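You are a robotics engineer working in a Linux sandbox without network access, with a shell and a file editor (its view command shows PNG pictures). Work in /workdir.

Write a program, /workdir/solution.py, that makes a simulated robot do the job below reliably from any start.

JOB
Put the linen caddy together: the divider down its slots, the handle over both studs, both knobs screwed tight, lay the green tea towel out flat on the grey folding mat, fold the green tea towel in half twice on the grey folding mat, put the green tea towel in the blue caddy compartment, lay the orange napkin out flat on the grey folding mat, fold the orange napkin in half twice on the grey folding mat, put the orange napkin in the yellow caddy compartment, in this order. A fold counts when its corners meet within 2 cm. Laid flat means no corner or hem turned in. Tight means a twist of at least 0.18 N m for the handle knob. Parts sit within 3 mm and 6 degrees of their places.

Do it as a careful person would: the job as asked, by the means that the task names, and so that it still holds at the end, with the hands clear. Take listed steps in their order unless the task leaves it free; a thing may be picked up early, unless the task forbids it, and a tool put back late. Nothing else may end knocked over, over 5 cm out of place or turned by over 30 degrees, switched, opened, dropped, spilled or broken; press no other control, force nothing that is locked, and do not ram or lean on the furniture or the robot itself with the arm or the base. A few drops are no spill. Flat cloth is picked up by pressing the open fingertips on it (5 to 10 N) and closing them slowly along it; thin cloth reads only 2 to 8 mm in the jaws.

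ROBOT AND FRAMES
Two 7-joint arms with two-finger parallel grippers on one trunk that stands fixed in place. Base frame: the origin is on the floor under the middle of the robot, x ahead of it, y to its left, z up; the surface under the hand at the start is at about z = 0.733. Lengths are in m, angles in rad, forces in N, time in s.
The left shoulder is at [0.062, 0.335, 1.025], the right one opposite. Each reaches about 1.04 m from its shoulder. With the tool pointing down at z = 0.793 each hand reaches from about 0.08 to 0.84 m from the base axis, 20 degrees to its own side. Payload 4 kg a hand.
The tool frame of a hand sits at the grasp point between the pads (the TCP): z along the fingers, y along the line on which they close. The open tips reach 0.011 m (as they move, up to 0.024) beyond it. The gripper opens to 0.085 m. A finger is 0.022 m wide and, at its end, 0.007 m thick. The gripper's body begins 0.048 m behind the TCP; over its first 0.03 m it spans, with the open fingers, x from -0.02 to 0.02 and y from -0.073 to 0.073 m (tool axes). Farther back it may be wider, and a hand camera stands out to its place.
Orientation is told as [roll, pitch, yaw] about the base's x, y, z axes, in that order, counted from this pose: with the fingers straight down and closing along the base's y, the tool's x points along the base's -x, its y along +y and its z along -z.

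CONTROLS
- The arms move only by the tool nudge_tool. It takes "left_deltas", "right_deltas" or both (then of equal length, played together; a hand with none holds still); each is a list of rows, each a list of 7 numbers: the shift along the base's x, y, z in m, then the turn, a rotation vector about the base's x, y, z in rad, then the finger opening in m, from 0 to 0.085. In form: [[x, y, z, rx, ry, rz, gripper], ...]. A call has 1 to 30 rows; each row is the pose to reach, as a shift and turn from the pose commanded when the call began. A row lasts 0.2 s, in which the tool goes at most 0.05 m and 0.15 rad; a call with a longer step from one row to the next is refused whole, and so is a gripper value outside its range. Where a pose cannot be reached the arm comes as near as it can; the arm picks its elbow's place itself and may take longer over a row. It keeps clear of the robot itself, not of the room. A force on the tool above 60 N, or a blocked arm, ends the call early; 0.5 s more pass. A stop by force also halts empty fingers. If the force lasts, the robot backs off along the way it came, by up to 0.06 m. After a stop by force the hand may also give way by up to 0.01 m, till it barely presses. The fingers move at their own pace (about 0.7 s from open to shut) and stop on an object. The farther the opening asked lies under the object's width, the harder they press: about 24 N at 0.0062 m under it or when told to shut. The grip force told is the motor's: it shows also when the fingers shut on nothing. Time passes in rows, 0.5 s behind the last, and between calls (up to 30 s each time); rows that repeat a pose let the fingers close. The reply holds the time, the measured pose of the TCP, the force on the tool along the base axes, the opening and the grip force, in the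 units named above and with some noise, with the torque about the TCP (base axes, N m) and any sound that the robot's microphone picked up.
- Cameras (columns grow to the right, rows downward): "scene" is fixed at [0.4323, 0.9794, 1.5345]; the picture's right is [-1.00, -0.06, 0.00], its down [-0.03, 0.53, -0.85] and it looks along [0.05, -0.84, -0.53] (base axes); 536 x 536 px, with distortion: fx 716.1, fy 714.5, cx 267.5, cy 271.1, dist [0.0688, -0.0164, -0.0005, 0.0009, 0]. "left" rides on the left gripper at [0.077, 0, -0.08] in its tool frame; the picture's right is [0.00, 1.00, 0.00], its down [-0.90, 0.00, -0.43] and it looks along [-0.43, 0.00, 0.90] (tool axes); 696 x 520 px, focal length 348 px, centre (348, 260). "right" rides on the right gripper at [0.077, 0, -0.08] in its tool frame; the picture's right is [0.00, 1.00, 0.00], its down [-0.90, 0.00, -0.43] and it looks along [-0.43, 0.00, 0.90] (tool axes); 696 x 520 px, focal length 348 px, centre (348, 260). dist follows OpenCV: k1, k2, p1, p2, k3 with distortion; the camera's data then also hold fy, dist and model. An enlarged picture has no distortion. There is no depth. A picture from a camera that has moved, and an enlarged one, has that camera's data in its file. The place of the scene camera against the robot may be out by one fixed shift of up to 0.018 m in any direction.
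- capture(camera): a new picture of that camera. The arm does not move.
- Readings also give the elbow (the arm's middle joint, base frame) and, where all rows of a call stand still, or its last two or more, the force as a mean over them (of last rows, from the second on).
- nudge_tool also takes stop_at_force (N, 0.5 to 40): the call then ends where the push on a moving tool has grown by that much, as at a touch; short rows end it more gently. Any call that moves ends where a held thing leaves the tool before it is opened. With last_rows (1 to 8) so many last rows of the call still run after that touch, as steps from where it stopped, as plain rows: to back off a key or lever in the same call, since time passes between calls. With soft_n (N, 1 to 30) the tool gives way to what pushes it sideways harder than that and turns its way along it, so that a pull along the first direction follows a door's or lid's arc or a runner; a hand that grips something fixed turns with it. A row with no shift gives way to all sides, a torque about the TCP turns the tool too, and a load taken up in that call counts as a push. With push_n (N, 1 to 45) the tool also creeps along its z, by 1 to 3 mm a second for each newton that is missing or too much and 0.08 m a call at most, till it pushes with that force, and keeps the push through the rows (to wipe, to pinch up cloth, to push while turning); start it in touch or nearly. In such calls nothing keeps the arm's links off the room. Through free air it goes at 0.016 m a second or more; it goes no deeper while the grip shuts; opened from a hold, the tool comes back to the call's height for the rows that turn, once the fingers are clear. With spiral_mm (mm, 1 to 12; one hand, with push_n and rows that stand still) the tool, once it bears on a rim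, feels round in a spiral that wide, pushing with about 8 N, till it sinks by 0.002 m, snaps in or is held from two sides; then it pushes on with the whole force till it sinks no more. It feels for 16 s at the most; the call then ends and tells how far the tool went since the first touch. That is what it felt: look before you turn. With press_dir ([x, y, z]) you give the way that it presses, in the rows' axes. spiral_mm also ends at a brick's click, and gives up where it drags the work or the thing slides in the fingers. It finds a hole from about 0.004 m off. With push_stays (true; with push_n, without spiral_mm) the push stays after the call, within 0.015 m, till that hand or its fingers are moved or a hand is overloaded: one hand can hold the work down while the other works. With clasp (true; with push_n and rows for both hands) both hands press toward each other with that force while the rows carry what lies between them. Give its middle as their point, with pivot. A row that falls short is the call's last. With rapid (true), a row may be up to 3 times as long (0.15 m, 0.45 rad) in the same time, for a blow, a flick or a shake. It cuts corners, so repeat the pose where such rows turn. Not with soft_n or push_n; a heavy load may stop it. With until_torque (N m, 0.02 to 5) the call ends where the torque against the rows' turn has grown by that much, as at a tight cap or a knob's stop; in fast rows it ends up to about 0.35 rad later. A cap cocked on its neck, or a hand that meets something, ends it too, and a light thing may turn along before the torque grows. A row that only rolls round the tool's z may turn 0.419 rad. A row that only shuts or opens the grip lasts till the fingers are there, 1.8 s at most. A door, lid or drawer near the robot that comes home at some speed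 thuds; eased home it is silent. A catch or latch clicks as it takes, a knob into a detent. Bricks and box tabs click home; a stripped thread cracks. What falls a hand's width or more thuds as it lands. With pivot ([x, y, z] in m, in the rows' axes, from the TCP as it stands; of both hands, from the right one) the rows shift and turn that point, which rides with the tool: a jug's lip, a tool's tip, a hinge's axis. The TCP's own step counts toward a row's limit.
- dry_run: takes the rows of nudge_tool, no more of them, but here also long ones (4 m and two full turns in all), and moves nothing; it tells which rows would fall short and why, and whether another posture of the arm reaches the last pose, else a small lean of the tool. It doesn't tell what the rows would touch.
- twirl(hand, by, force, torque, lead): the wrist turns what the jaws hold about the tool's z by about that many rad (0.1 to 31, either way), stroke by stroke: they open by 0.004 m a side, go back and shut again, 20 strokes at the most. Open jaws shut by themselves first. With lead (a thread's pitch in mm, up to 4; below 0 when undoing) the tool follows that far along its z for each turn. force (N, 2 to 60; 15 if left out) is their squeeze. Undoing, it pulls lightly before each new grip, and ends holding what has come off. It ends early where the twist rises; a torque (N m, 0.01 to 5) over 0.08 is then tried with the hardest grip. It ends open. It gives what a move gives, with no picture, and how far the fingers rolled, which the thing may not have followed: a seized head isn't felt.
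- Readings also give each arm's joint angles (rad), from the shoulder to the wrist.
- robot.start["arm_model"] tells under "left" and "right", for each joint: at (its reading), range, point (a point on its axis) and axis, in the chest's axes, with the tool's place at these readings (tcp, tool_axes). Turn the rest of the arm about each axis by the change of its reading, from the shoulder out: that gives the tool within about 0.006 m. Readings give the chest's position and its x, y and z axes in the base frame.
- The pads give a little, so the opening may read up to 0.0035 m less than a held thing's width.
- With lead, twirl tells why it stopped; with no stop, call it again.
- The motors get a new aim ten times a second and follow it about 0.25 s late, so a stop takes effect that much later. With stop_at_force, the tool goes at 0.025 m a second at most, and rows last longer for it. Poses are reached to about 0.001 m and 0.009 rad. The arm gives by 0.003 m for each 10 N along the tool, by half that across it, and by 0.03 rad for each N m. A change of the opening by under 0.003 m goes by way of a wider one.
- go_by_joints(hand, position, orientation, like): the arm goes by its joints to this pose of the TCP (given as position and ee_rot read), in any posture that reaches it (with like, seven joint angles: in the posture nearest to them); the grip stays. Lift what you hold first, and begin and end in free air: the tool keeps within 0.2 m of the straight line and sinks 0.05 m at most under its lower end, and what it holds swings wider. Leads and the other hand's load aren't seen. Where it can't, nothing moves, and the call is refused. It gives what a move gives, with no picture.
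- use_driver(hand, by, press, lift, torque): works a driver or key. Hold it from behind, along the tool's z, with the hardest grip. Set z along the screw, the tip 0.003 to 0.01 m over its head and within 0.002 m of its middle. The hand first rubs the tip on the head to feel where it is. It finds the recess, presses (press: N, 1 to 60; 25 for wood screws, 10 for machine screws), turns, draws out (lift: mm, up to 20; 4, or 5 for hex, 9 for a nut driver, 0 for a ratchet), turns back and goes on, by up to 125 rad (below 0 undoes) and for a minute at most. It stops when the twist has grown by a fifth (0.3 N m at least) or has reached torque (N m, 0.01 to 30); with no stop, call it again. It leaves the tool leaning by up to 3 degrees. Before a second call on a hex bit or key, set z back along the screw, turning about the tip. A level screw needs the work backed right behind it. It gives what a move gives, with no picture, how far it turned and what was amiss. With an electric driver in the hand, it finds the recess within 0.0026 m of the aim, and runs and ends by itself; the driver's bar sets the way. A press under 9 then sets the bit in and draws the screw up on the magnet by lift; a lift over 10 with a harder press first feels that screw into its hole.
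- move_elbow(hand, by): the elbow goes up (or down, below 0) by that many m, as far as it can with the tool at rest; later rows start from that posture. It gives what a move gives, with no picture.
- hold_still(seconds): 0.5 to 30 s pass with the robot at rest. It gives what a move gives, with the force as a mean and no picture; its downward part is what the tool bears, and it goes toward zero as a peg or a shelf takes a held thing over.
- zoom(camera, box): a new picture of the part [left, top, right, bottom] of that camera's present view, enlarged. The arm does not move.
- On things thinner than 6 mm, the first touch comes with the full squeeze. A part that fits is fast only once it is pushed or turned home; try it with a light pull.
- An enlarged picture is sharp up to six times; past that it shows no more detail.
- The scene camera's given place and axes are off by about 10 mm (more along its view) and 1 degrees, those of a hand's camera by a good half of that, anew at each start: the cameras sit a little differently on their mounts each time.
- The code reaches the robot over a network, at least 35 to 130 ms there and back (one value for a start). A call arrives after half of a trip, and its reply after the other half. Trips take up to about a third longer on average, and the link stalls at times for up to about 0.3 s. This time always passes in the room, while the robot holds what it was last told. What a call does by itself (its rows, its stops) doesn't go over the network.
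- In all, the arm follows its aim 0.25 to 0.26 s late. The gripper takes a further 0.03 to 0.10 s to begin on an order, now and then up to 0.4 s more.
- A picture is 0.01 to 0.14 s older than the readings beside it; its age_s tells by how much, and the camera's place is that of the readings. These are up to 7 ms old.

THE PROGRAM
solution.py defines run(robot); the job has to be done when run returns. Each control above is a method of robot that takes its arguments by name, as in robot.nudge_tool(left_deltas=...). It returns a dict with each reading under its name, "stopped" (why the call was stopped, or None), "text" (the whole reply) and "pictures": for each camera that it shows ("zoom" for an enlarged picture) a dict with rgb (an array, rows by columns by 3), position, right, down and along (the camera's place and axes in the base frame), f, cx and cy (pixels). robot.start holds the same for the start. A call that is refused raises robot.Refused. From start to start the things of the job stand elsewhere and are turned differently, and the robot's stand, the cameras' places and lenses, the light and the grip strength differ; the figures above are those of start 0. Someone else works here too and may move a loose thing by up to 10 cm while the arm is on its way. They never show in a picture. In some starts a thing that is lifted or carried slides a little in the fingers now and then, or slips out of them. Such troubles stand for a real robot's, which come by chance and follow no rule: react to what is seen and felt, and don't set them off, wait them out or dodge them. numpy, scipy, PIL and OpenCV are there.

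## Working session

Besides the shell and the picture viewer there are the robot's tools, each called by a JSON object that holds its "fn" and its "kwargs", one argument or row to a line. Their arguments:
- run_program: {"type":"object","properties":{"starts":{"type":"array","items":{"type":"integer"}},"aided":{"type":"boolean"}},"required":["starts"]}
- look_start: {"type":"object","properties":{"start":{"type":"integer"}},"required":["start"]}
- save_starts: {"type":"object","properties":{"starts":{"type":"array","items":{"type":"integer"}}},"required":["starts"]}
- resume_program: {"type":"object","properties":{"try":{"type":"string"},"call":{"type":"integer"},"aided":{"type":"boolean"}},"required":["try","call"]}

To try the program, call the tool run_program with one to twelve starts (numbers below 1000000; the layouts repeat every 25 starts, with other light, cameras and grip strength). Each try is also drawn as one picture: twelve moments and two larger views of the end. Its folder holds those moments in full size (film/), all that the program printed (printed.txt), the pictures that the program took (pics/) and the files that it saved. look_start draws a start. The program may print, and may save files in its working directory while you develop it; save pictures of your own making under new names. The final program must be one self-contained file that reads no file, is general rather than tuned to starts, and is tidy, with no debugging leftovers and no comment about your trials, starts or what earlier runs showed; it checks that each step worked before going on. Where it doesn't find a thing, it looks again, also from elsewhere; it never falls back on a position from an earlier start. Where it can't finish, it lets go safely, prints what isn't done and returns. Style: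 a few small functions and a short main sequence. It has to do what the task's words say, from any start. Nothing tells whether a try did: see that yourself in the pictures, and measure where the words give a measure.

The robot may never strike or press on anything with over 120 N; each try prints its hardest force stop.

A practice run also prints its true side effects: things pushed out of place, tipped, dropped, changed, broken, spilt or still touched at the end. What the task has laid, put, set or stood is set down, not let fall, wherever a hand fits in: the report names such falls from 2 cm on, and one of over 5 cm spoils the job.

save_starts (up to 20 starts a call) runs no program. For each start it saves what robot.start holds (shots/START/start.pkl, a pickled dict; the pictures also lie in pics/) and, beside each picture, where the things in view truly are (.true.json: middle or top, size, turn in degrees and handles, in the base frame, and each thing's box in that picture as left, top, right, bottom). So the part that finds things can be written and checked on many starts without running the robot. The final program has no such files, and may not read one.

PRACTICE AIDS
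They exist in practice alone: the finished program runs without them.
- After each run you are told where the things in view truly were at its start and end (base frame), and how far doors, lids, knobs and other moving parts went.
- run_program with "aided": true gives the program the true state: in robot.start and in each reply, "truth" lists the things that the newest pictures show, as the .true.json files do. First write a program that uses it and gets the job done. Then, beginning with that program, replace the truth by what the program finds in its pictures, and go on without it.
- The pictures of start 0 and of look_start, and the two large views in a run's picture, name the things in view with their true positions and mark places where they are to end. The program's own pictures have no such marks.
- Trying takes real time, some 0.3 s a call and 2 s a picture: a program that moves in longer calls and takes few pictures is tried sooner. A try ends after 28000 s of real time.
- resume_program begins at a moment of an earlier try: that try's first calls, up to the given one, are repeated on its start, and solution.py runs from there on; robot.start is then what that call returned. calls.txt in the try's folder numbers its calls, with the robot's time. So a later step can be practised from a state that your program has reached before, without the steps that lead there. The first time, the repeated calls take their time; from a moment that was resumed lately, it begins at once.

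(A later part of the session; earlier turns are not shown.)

```bash
cd /workdir; ls runs/126_start214; ls runs/126_start214/pics | wc -l; cat runs/126_start214/printed.txt; head -20 runs/126_start214/calls.txt; wc -l runs/126_start214/calls.txt; cut -d' ' -f2- runs/126_start214/calls.txt | sed 's/[0-9.]\+/N/g' | sort | uniq -c | sort -rn | head -20; cat dev/hooks.py | head -80
```

```text
calls.txt
film
film.png
pics
printed.txt
solution.py
376
Trying again: the corners of the green tea towel do not meet.
Trying again: the cloth does not come taut between the hands.
Trying again: a move was cut short (stopped in row 4 (right hand): the held thing left the tool; the commanded pose is now the measured one).
Trying again: a move was cut short (stopped in row 12 (left hand): the held thing left the tool; the commanded pose is now the measured one).
Trying again: a move was cut short (stopped in row 1 (left hand): the held thing left the tool; the commanded pose is now the measured one).
The caddy is put together, with the tea towel and the napkin folded in it.
1 2.8 s nudge_tool
2 5.1 s nudge_tool
3 12.5 s go_by_joints
4 19.0 s nudge_tool
5 20.4 s nudge_tool
6 20.4 s capture
7 21.3 s nudge_tool
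8 21.4 s capture
9 24.7 s nudge_tool
10 24.8 s capture
11 28.2 s nudge_tool
12 28.3 s capture
13 30.9 s nudge_tool
14 31.0 s capture
15 33.6 s nudge_tool
16 33.7 s capture
17 36.6 s nudge_tool
18 36.6 s capture
19 43.5 s nudge_tool
20 45.5 s nudge_tool
1210 runs/126_start214/calls.txt
   1007 N s nudge_tool
    138 N s capture
     47 N s zoom
     12 N s go_by_joints
      6 N s twirl

import sys, time, traceback, functools; sys.path.insert(0,'/workdir/dev')
from util import Log
RB=None
def note(*a): RB.note(*a)
def start(robot):
    global RB
    RB=Log(robot); return Rig(RB)
def finish(): print(round(time.time()-RB.t0),'s',' '*3000)
K=[0]
def save(rgb,tag):
    cv2.imwrite(f'v{K[0]:02d}_{tag}.png',np.uint8(np.clip(rgb,0,255))[...,::-1]); K[0]+=1
def TC(cloth): return np.array(RB.truth[cloth.name]['own_corners'])
import pickle
def draw(shape,cloth,tag,marks=()):
    pl=shape.plan; im=np.ascontiguousarray(np.uint8(pl.rgb.clip(0,255)))
    P=lambda p:tuple(int(c) for c in pl.cells(np.asarray(p))[::-1])
    for c in (shape.corners() if shape.stray()>0.025 else shape.quad()): cv2.line(im,P(c.tip-c.inward*0.005),P(c.tip-c.inward*0.025),(0,0,255),1)
    for c in marks: cv2.line(im,P(c.tip-c.inward*0.005),P(c.tip-c.inward*0.025),(255,255,0),3)
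    if cloth.name in RB.truth:
        for c in TC(cloth): cv2.circle(im,P(c),4,(255,0,255),2)
        tag+=f"_o{RB.truth[cloth.name]['lies_open']:.2f}"
    tag+=f"_a{shape.area/cloth.width/cloth.length:.2f}"
    r,c=pl.cells(shape.middle); h=170; r=int(np.clip(r,h,len(im)-h)); c=int(np.clip(c,h,len(im)-h))
    pickle.dump(dict(outline=shape.outline,rgb=np.uint8(pl.rgb.clip(0,255)),corner=pl.corner,step=pl.step,truth=RB.truth.get(cloth.name),cloth=tuple(cloth)),open(f's{K[0]:02d}.pkl','wb'))
    save(im[r-h:r+h,c-h:c+h],tag)
_gather=gather
WID={}
def gather(rig,slides,*a,**k):
    try: return _gather(rig,slides,*a,**k)
    finally:
        for hand in slides: WID[hand]=round(float(rig.width(hand))*1000,1); print(f'{hand[0]}{rig.width(hand)*1000:.1f}',end=' ')
_taut=pull_taut
def pull_taut(*a):
    r=_taut(*a); print(f't{r*100:.0f}',end=' '); return r
def quick(rig):
    mat=get_ready(rig); pickle.dump((rig.mount,rig.gains,rig.shut,mat._asdict()),open('state.pkl','wb'))
    return tidy(rig,mat)
def tidy(rig,mat,seat=True):
    del PROBES[9:]
    for part,n,dy in ((DIVIDER,'caddy divider',0),(HANDLE,'caddy handle',0),(KNOB,'handle knob0',-0.117),(KNOB,'handle knob1',0.117)):
        for k in range(4):
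            if k or part is DIVIDER: rig.look(RIGHT,mat.middle-0.1*ASIDE,0.55,np.pi)
            if n not in RB.truth: break
            t=RB.truth[n]; p=np.array(t['centre']); yaw=4.71 if part is KNOB else wrist_yaw(RIGHT,p,np.radians(t['yaw']),4.71)
            if p[1]<mat.low[1] or p[2]<0.7: break
            try:
                g=reaching(RIGHT,at(p,part.take_z if p[2]>0.75 or not k else 0.758),yaw); rig.travel({RIGHT:shifted(g,0.04*UP)},OPEN if t['tilt'] else part.width+0.024)
                if apart(RB.truth[n]['centre'],p)>0.002: continue
                rig.go({RIGHT:g}); rig.settle(RIGHT,g); rig.fingers([RIGHT],0)
                if rig.width(RIGHT)<0.005: raise Failed('empty')
                c=RB.truth['linen caddy']; a=np.radians(c['yaw']+90); place=np.array(c['centre'])+toward(a)*0.02+toward(a+np.pi/2)*dy
                if seat and k<2 and not t['tilt']: seat_part(rig,part,rig.pose(RIGHT),place,1.5*np.pi+a,-0.03*np.sign(dy)*ASIDE)
                else: rig.travel({RIGHT:reaching(RIGHT,np.array([mat.low[0]-0.07,-0.65,0.85]),4.71)}); rig.fingers([RIGHT],OPEN)
                break
            except Failed as e: print(n,str(e)[-40:])
    note('assembled')
    return mat
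def load(rig,d):
    import pickle
    rig.mount,rig.gains,rig.shut,m=pickle.load(open(f'/workdir/runs/{d}/state.pkl','rb'))
    mid=at([m['low'][0]+0.28,(m['low'][1]+m['high'][1])/2],MAT_Z); mat=Mat(mid-MAT_SIZE/2,mid,mid+MAT_SIZE/2,m['grey'])
    for h in HANDS: rig.grip[h]=0.0 if rig.read(h,'opening')<0.01 else float(min(OPEN,rig.read(h,'opening')))
    return mat
def snap(rig,point,size=0.05,cam='scene',tag=''):
    p=RB._r.start['pictures'].get('scene') if cam=='scene' and 'scene' in RB._r.start.get('pictures',{}) else None
    if p is None:
        if cam!='scene' or not hasattr(snap,'p'): p=RB.capture(camera=cam)['pictures'][cam]
        if cam=='scene': p=snap.p=getattr(snap,'p',p)
    l=np.array([p[k] for k in('right','down','along')])@(np.array(point)-p['position']); u=np.array([p['cx'],p['cy']])+p['f']*l[:2]/l[2]; r=np.clip(p['f']*size/l[2],12,255)
    H,W=p['rgb'].shape[:2]; u=np.clip(u,r,[W-r,H-r])
    save(RB.zoom(camera=cam,box=[int(u[0]-r),int(u[1]-r),int(u[0]+r),int(u[1]+r)])['pictures']['zoom']['rgb'],f'{RB.n}{tag}')
_find=find_cloth
def meet(cloth):
    T=TC(cloth); D=np.linalg.norm(T[:,None]-T,axis=2); o=RB.truth[cloth.name]['lies_open']
    if D.max()<0.1: return f'_m{D.max()*1000:.0f}'
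    m=np.sort(D,axis=1)[:,1]
    return f'_m{m[T[:,1].argmax()]*1000:.0f},{m[T[:,1].argmin()]*1000:.0f}' if m.max()<0.06 else ''
def find_cloth(rig,mat,cloth,near):
    s=_find(rig,mat,cloth,near)
```

```bash
cd /workdir; for s in 212 213 214 215 216 217 218 219 220 221 222 223; do echo "== $s"; cat runs/126_start$s/printed.txt; done
```

```text
== 212
The caddy is put together, with the tea towel and the napkin folded in it.
== 213
Trying again: a move was cut short (stopped in row 9 (right hand): the held thing left the tool; the commanded pose is now the measured one).
Trying again: the divider did not go into its place.
Trying again: the divider had fallen.
Trying again: a move was cut short (stopped in row 12 (right hand): the held thing left the tool; the commanded pose is now the measured one).
The caddy is put together, with the tea towel and the napkin folded in it.
== 214
Trying again: the corners of the green tea towel do not meet.
Trying again: the cloth does not come taut between the hands.
Trying again: a move was cut short (stopped in row 4 (right hand): the held thing left the tool; the commanded pose is now the measured one).
Trying again: a move was cut short (stopped in row 12 (left hand): the held thing left the tool; the commanded pose is now the measured one).
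Trying again: a move was cut short (stopped in row 1 (left hand): the held thing left the tool; the commanded pose is now the measured one).
The caddy is put together, with the tea towel and the napkin folded in it.
== 215
Trying again: the orange napkin did not stay neatly folded.
Trying again: the cloth does not come taut between the hands.
The caddy is put together, with the tea towel and the napkin folded in it.
== 216
Trying again: the pinch took no cloth.
Trying again: the corners of the orange napkin do not meet.
The caddy is put together, with the tea towel and the napkin folded in it.
== 217
Trying again: a move was cut short (stopped in row 7 (right hand): the held thing left the tool; the commanded pose is now the measured one).
Trying again: the divider had fallen.
Trying again: the pinch took no cloth.
Trying again: a move was cut short (stopped in row 5 (right hand): the held thing left the tool; the commanded pose is now the measured one).
Trying again: a move was cut short (stopped in row 3 (right hand): the held thing left the tool; the commanded pose is now the measured one).
Trying again: the orange napkin did not stay neatly folded.
Trying again: a move was cut short (stopped in row 3 (right hand): the held thing left the tool; the commanded pose is now the measured one).
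Trying again: a move was cut short (stopped in row 13 (left hand): the held thing left the tool; the commanded pose is now the measured one).
Trying again: the corners of the orange napkin do not meet.
Trying again: a move was cut short (stopped in row 14 (left hand): the held thing left the tool; the commanded pose is now the measured one).
Trying again: a move was cut short (stopped in row 7 (right hand): the held thing left the tool; the commanded pose is now the measured one).
The caddy is put together, with the tea towel and the napkin folded in it.
== 218
Trying again: the knob did not go into its place.
The caddy is put together, with the tea towel and the napkin folded in it.
== 219
Trying again: the arm does not get to the cloth.
Trying again: a move was cut short (stopped in row 16 (right hand): the held thing left the tool; the commanded pose is now the measured one).
Trying again: a move was cut short (stopped in row 4 (right hand): the held thing left the tool; the commanded pose is now the measured one).
Trying again: a move was cut short (stopped in row 3 (right hand): the held thing left the tool; the commanded pose is now the measured one).
Trying again: a move was cut short (stopped in row 17 (left hand): the held thing left the tool; the commanded pose is now the measured one).
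Trying again: a move was cut short (stopped in row 12 (right hand): the held thing left the tool; the commanded pose is now the measured one).
Trying again: a move was cut short (stopped in row 8 (right hand): the held thing left the tool; the commanded pose is now the measured one).
Trying again: the cloth does not come taut between the hands.
Trying again: the corners of the orange napkin do not meet.
Trying again: a move was cut short (stopped in row 3 (right hand): the held thing left the tool; the commanded pose is now the measured one).
Trying again: the corners of the orange napkin do not meet.
Trying again: a move was cut short (stopped in row 9 (right hand): the held thing left the tool; the commanded pose is now the measured one).
Trying again: the pinch took no cloth.
The caddy is put together, with the tea towel and the napkin folded in it.
== 220
The caddy is put together, with the tea towel and the napkin folded in it.
== 221
Trying again: the knob did not go into its place.
Trying again: the knob had fallen.
The caddy is put together, with the tea towel and the napkin folded in it.
== 222
Trying again: the handle did not go into its place.
Trying again: the handle did not go into its place.
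Trying again: the orange napkin did not stay neatly folded.
Trying again: a move was cut short (stopped in row 15 (left hand): the held thing left the tool; the commanded pose is now the measured one).
The caddy is put together, with the tea towel and the napkin folded in it.
== 223
The caddy is put together, with the tea towel and the napkin folded in it.
```

```bash
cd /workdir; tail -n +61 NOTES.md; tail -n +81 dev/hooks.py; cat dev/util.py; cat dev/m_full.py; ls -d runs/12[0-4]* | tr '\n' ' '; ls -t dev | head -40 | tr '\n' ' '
```

```text
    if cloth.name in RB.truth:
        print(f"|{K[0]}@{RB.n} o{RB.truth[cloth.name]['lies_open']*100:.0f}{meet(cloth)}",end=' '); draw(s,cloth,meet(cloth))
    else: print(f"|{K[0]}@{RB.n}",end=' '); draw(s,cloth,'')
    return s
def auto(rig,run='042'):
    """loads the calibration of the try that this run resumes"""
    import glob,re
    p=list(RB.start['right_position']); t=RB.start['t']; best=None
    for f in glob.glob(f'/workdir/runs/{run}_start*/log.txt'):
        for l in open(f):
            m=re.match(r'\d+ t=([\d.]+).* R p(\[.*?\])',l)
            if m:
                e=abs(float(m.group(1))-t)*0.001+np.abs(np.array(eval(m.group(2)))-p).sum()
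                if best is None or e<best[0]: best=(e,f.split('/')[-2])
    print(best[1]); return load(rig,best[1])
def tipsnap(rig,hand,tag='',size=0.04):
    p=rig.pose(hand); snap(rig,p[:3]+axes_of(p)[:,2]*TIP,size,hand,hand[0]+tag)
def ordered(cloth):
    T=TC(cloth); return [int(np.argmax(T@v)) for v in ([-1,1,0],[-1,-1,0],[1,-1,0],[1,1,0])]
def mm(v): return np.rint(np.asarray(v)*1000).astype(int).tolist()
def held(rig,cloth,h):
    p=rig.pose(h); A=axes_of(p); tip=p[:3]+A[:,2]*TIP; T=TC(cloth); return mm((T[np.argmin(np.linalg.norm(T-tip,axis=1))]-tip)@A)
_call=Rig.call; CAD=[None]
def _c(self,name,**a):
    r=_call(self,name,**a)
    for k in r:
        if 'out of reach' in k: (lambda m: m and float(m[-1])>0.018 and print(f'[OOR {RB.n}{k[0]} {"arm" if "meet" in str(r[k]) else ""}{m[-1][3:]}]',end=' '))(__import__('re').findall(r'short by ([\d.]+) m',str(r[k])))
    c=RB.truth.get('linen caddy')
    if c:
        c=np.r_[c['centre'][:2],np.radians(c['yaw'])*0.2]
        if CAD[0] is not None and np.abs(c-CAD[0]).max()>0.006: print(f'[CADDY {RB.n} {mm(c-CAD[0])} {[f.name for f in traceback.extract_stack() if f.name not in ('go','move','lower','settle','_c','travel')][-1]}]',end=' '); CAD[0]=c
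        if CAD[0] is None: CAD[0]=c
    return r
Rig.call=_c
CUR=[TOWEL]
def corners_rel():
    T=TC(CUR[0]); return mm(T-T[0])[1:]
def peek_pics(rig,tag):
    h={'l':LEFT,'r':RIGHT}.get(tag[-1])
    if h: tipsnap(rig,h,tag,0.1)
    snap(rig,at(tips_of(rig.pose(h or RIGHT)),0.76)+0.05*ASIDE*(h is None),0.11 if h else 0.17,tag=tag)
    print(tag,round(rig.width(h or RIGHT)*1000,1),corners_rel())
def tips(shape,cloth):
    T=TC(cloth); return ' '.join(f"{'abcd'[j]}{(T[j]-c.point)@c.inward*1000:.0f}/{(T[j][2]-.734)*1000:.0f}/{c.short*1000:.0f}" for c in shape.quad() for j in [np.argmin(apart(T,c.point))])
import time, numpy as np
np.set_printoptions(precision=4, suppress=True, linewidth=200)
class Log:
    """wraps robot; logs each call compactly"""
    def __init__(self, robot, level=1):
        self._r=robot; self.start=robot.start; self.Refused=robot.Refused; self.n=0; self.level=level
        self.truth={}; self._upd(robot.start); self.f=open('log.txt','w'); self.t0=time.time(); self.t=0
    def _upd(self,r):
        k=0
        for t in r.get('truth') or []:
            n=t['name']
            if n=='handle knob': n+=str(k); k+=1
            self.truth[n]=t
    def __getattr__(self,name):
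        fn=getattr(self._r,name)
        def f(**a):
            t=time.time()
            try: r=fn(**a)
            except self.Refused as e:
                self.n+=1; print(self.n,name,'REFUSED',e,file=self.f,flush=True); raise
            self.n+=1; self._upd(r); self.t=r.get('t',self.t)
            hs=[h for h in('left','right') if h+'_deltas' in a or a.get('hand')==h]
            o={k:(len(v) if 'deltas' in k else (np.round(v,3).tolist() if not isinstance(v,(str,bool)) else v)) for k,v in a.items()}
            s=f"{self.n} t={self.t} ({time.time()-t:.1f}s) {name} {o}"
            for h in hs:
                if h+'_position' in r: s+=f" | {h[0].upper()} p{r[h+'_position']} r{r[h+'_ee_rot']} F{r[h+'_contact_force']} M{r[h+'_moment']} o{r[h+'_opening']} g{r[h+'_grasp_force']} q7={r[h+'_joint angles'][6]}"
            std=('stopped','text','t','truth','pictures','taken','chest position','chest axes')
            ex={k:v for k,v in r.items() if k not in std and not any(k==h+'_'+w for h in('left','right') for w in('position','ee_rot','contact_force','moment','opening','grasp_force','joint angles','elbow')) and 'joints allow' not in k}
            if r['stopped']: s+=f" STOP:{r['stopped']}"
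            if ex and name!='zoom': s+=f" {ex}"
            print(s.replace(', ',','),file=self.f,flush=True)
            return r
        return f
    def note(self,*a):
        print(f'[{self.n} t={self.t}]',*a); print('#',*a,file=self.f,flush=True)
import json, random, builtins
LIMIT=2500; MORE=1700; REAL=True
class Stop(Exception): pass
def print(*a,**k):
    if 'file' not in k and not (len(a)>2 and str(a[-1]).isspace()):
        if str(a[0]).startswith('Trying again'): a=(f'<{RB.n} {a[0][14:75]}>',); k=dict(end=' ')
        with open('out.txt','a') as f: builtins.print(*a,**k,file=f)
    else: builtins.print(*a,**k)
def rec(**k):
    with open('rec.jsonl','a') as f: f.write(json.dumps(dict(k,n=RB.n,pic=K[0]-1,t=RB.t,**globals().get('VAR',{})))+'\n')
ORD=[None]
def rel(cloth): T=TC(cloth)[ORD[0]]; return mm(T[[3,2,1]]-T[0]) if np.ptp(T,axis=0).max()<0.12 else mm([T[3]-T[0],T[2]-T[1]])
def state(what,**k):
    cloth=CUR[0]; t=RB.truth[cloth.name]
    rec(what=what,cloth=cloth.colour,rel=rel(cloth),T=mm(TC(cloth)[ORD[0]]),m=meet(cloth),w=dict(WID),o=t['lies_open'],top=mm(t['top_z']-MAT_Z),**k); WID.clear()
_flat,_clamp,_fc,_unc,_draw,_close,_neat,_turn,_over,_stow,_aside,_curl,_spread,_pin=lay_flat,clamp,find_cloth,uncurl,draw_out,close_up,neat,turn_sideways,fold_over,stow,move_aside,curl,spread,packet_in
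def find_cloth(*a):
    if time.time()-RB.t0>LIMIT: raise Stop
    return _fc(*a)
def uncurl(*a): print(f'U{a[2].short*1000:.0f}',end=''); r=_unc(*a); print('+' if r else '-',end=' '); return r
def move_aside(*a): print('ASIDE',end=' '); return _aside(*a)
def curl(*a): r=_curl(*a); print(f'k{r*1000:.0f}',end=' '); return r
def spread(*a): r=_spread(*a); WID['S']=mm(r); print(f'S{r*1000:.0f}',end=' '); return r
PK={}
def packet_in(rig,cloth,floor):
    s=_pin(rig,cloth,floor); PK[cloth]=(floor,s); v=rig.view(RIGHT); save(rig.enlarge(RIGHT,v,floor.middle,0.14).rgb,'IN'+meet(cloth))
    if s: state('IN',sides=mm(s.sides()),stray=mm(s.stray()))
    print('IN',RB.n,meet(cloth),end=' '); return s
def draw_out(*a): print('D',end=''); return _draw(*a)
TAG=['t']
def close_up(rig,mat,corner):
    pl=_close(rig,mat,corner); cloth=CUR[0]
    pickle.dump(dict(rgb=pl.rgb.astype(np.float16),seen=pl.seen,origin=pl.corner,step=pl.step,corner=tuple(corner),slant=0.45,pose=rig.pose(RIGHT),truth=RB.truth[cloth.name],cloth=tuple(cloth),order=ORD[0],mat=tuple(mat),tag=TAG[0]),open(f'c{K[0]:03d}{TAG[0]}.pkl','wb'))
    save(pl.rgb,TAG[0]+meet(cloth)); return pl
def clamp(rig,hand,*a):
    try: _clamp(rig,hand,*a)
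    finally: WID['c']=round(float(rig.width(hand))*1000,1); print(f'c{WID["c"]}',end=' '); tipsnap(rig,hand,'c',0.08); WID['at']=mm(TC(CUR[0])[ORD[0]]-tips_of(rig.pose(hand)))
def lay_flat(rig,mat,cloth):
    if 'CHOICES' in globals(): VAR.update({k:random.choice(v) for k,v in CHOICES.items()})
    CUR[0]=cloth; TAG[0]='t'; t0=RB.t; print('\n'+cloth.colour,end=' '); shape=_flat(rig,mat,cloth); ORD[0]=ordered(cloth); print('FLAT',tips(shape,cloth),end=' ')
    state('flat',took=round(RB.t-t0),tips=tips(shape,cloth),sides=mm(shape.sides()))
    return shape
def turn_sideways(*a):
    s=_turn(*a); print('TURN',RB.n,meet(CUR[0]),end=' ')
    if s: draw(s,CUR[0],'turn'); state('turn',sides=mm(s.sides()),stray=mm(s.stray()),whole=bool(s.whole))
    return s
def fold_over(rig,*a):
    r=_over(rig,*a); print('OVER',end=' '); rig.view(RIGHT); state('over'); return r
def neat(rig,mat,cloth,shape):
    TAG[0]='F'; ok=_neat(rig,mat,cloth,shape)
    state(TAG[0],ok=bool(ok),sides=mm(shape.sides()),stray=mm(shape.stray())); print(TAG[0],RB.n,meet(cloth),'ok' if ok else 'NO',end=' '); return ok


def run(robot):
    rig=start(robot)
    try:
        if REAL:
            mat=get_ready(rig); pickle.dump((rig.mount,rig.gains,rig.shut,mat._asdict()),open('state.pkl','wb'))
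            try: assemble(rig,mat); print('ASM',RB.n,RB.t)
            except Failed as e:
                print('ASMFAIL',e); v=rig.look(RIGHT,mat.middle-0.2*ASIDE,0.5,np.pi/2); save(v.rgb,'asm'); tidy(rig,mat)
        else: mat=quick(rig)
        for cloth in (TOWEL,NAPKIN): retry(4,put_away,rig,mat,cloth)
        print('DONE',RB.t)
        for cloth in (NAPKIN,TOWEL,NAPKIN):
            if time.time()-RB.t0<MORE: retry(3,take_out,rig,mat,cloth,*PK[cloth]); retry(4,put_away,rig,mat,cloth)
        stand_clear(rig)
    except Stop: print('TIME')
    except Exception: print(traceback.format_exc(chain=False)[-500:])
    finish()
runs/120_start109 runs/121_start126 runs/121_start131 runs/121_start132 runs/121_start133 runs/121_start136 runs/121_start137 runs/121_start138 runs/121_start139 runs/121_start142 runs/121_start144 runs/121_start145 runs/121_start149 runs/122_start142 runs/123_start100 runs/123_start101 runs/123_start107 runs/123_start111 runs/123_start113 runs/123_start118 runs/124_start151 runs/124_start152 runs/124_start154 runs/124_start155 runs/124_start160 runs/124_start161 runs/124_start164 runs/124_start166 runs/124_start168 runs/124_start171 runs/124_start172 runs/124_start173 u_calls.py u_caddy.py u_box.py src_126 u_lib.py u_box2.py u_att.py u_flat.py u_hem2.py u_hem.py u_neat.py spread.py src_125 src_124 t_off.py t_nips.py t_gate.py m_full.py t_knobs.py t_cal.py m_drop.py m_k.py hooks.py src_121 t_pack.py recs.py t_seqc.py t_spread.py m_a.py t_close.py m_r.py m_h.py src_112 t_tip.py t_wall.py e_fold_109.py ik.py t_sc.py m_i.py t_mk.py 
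```

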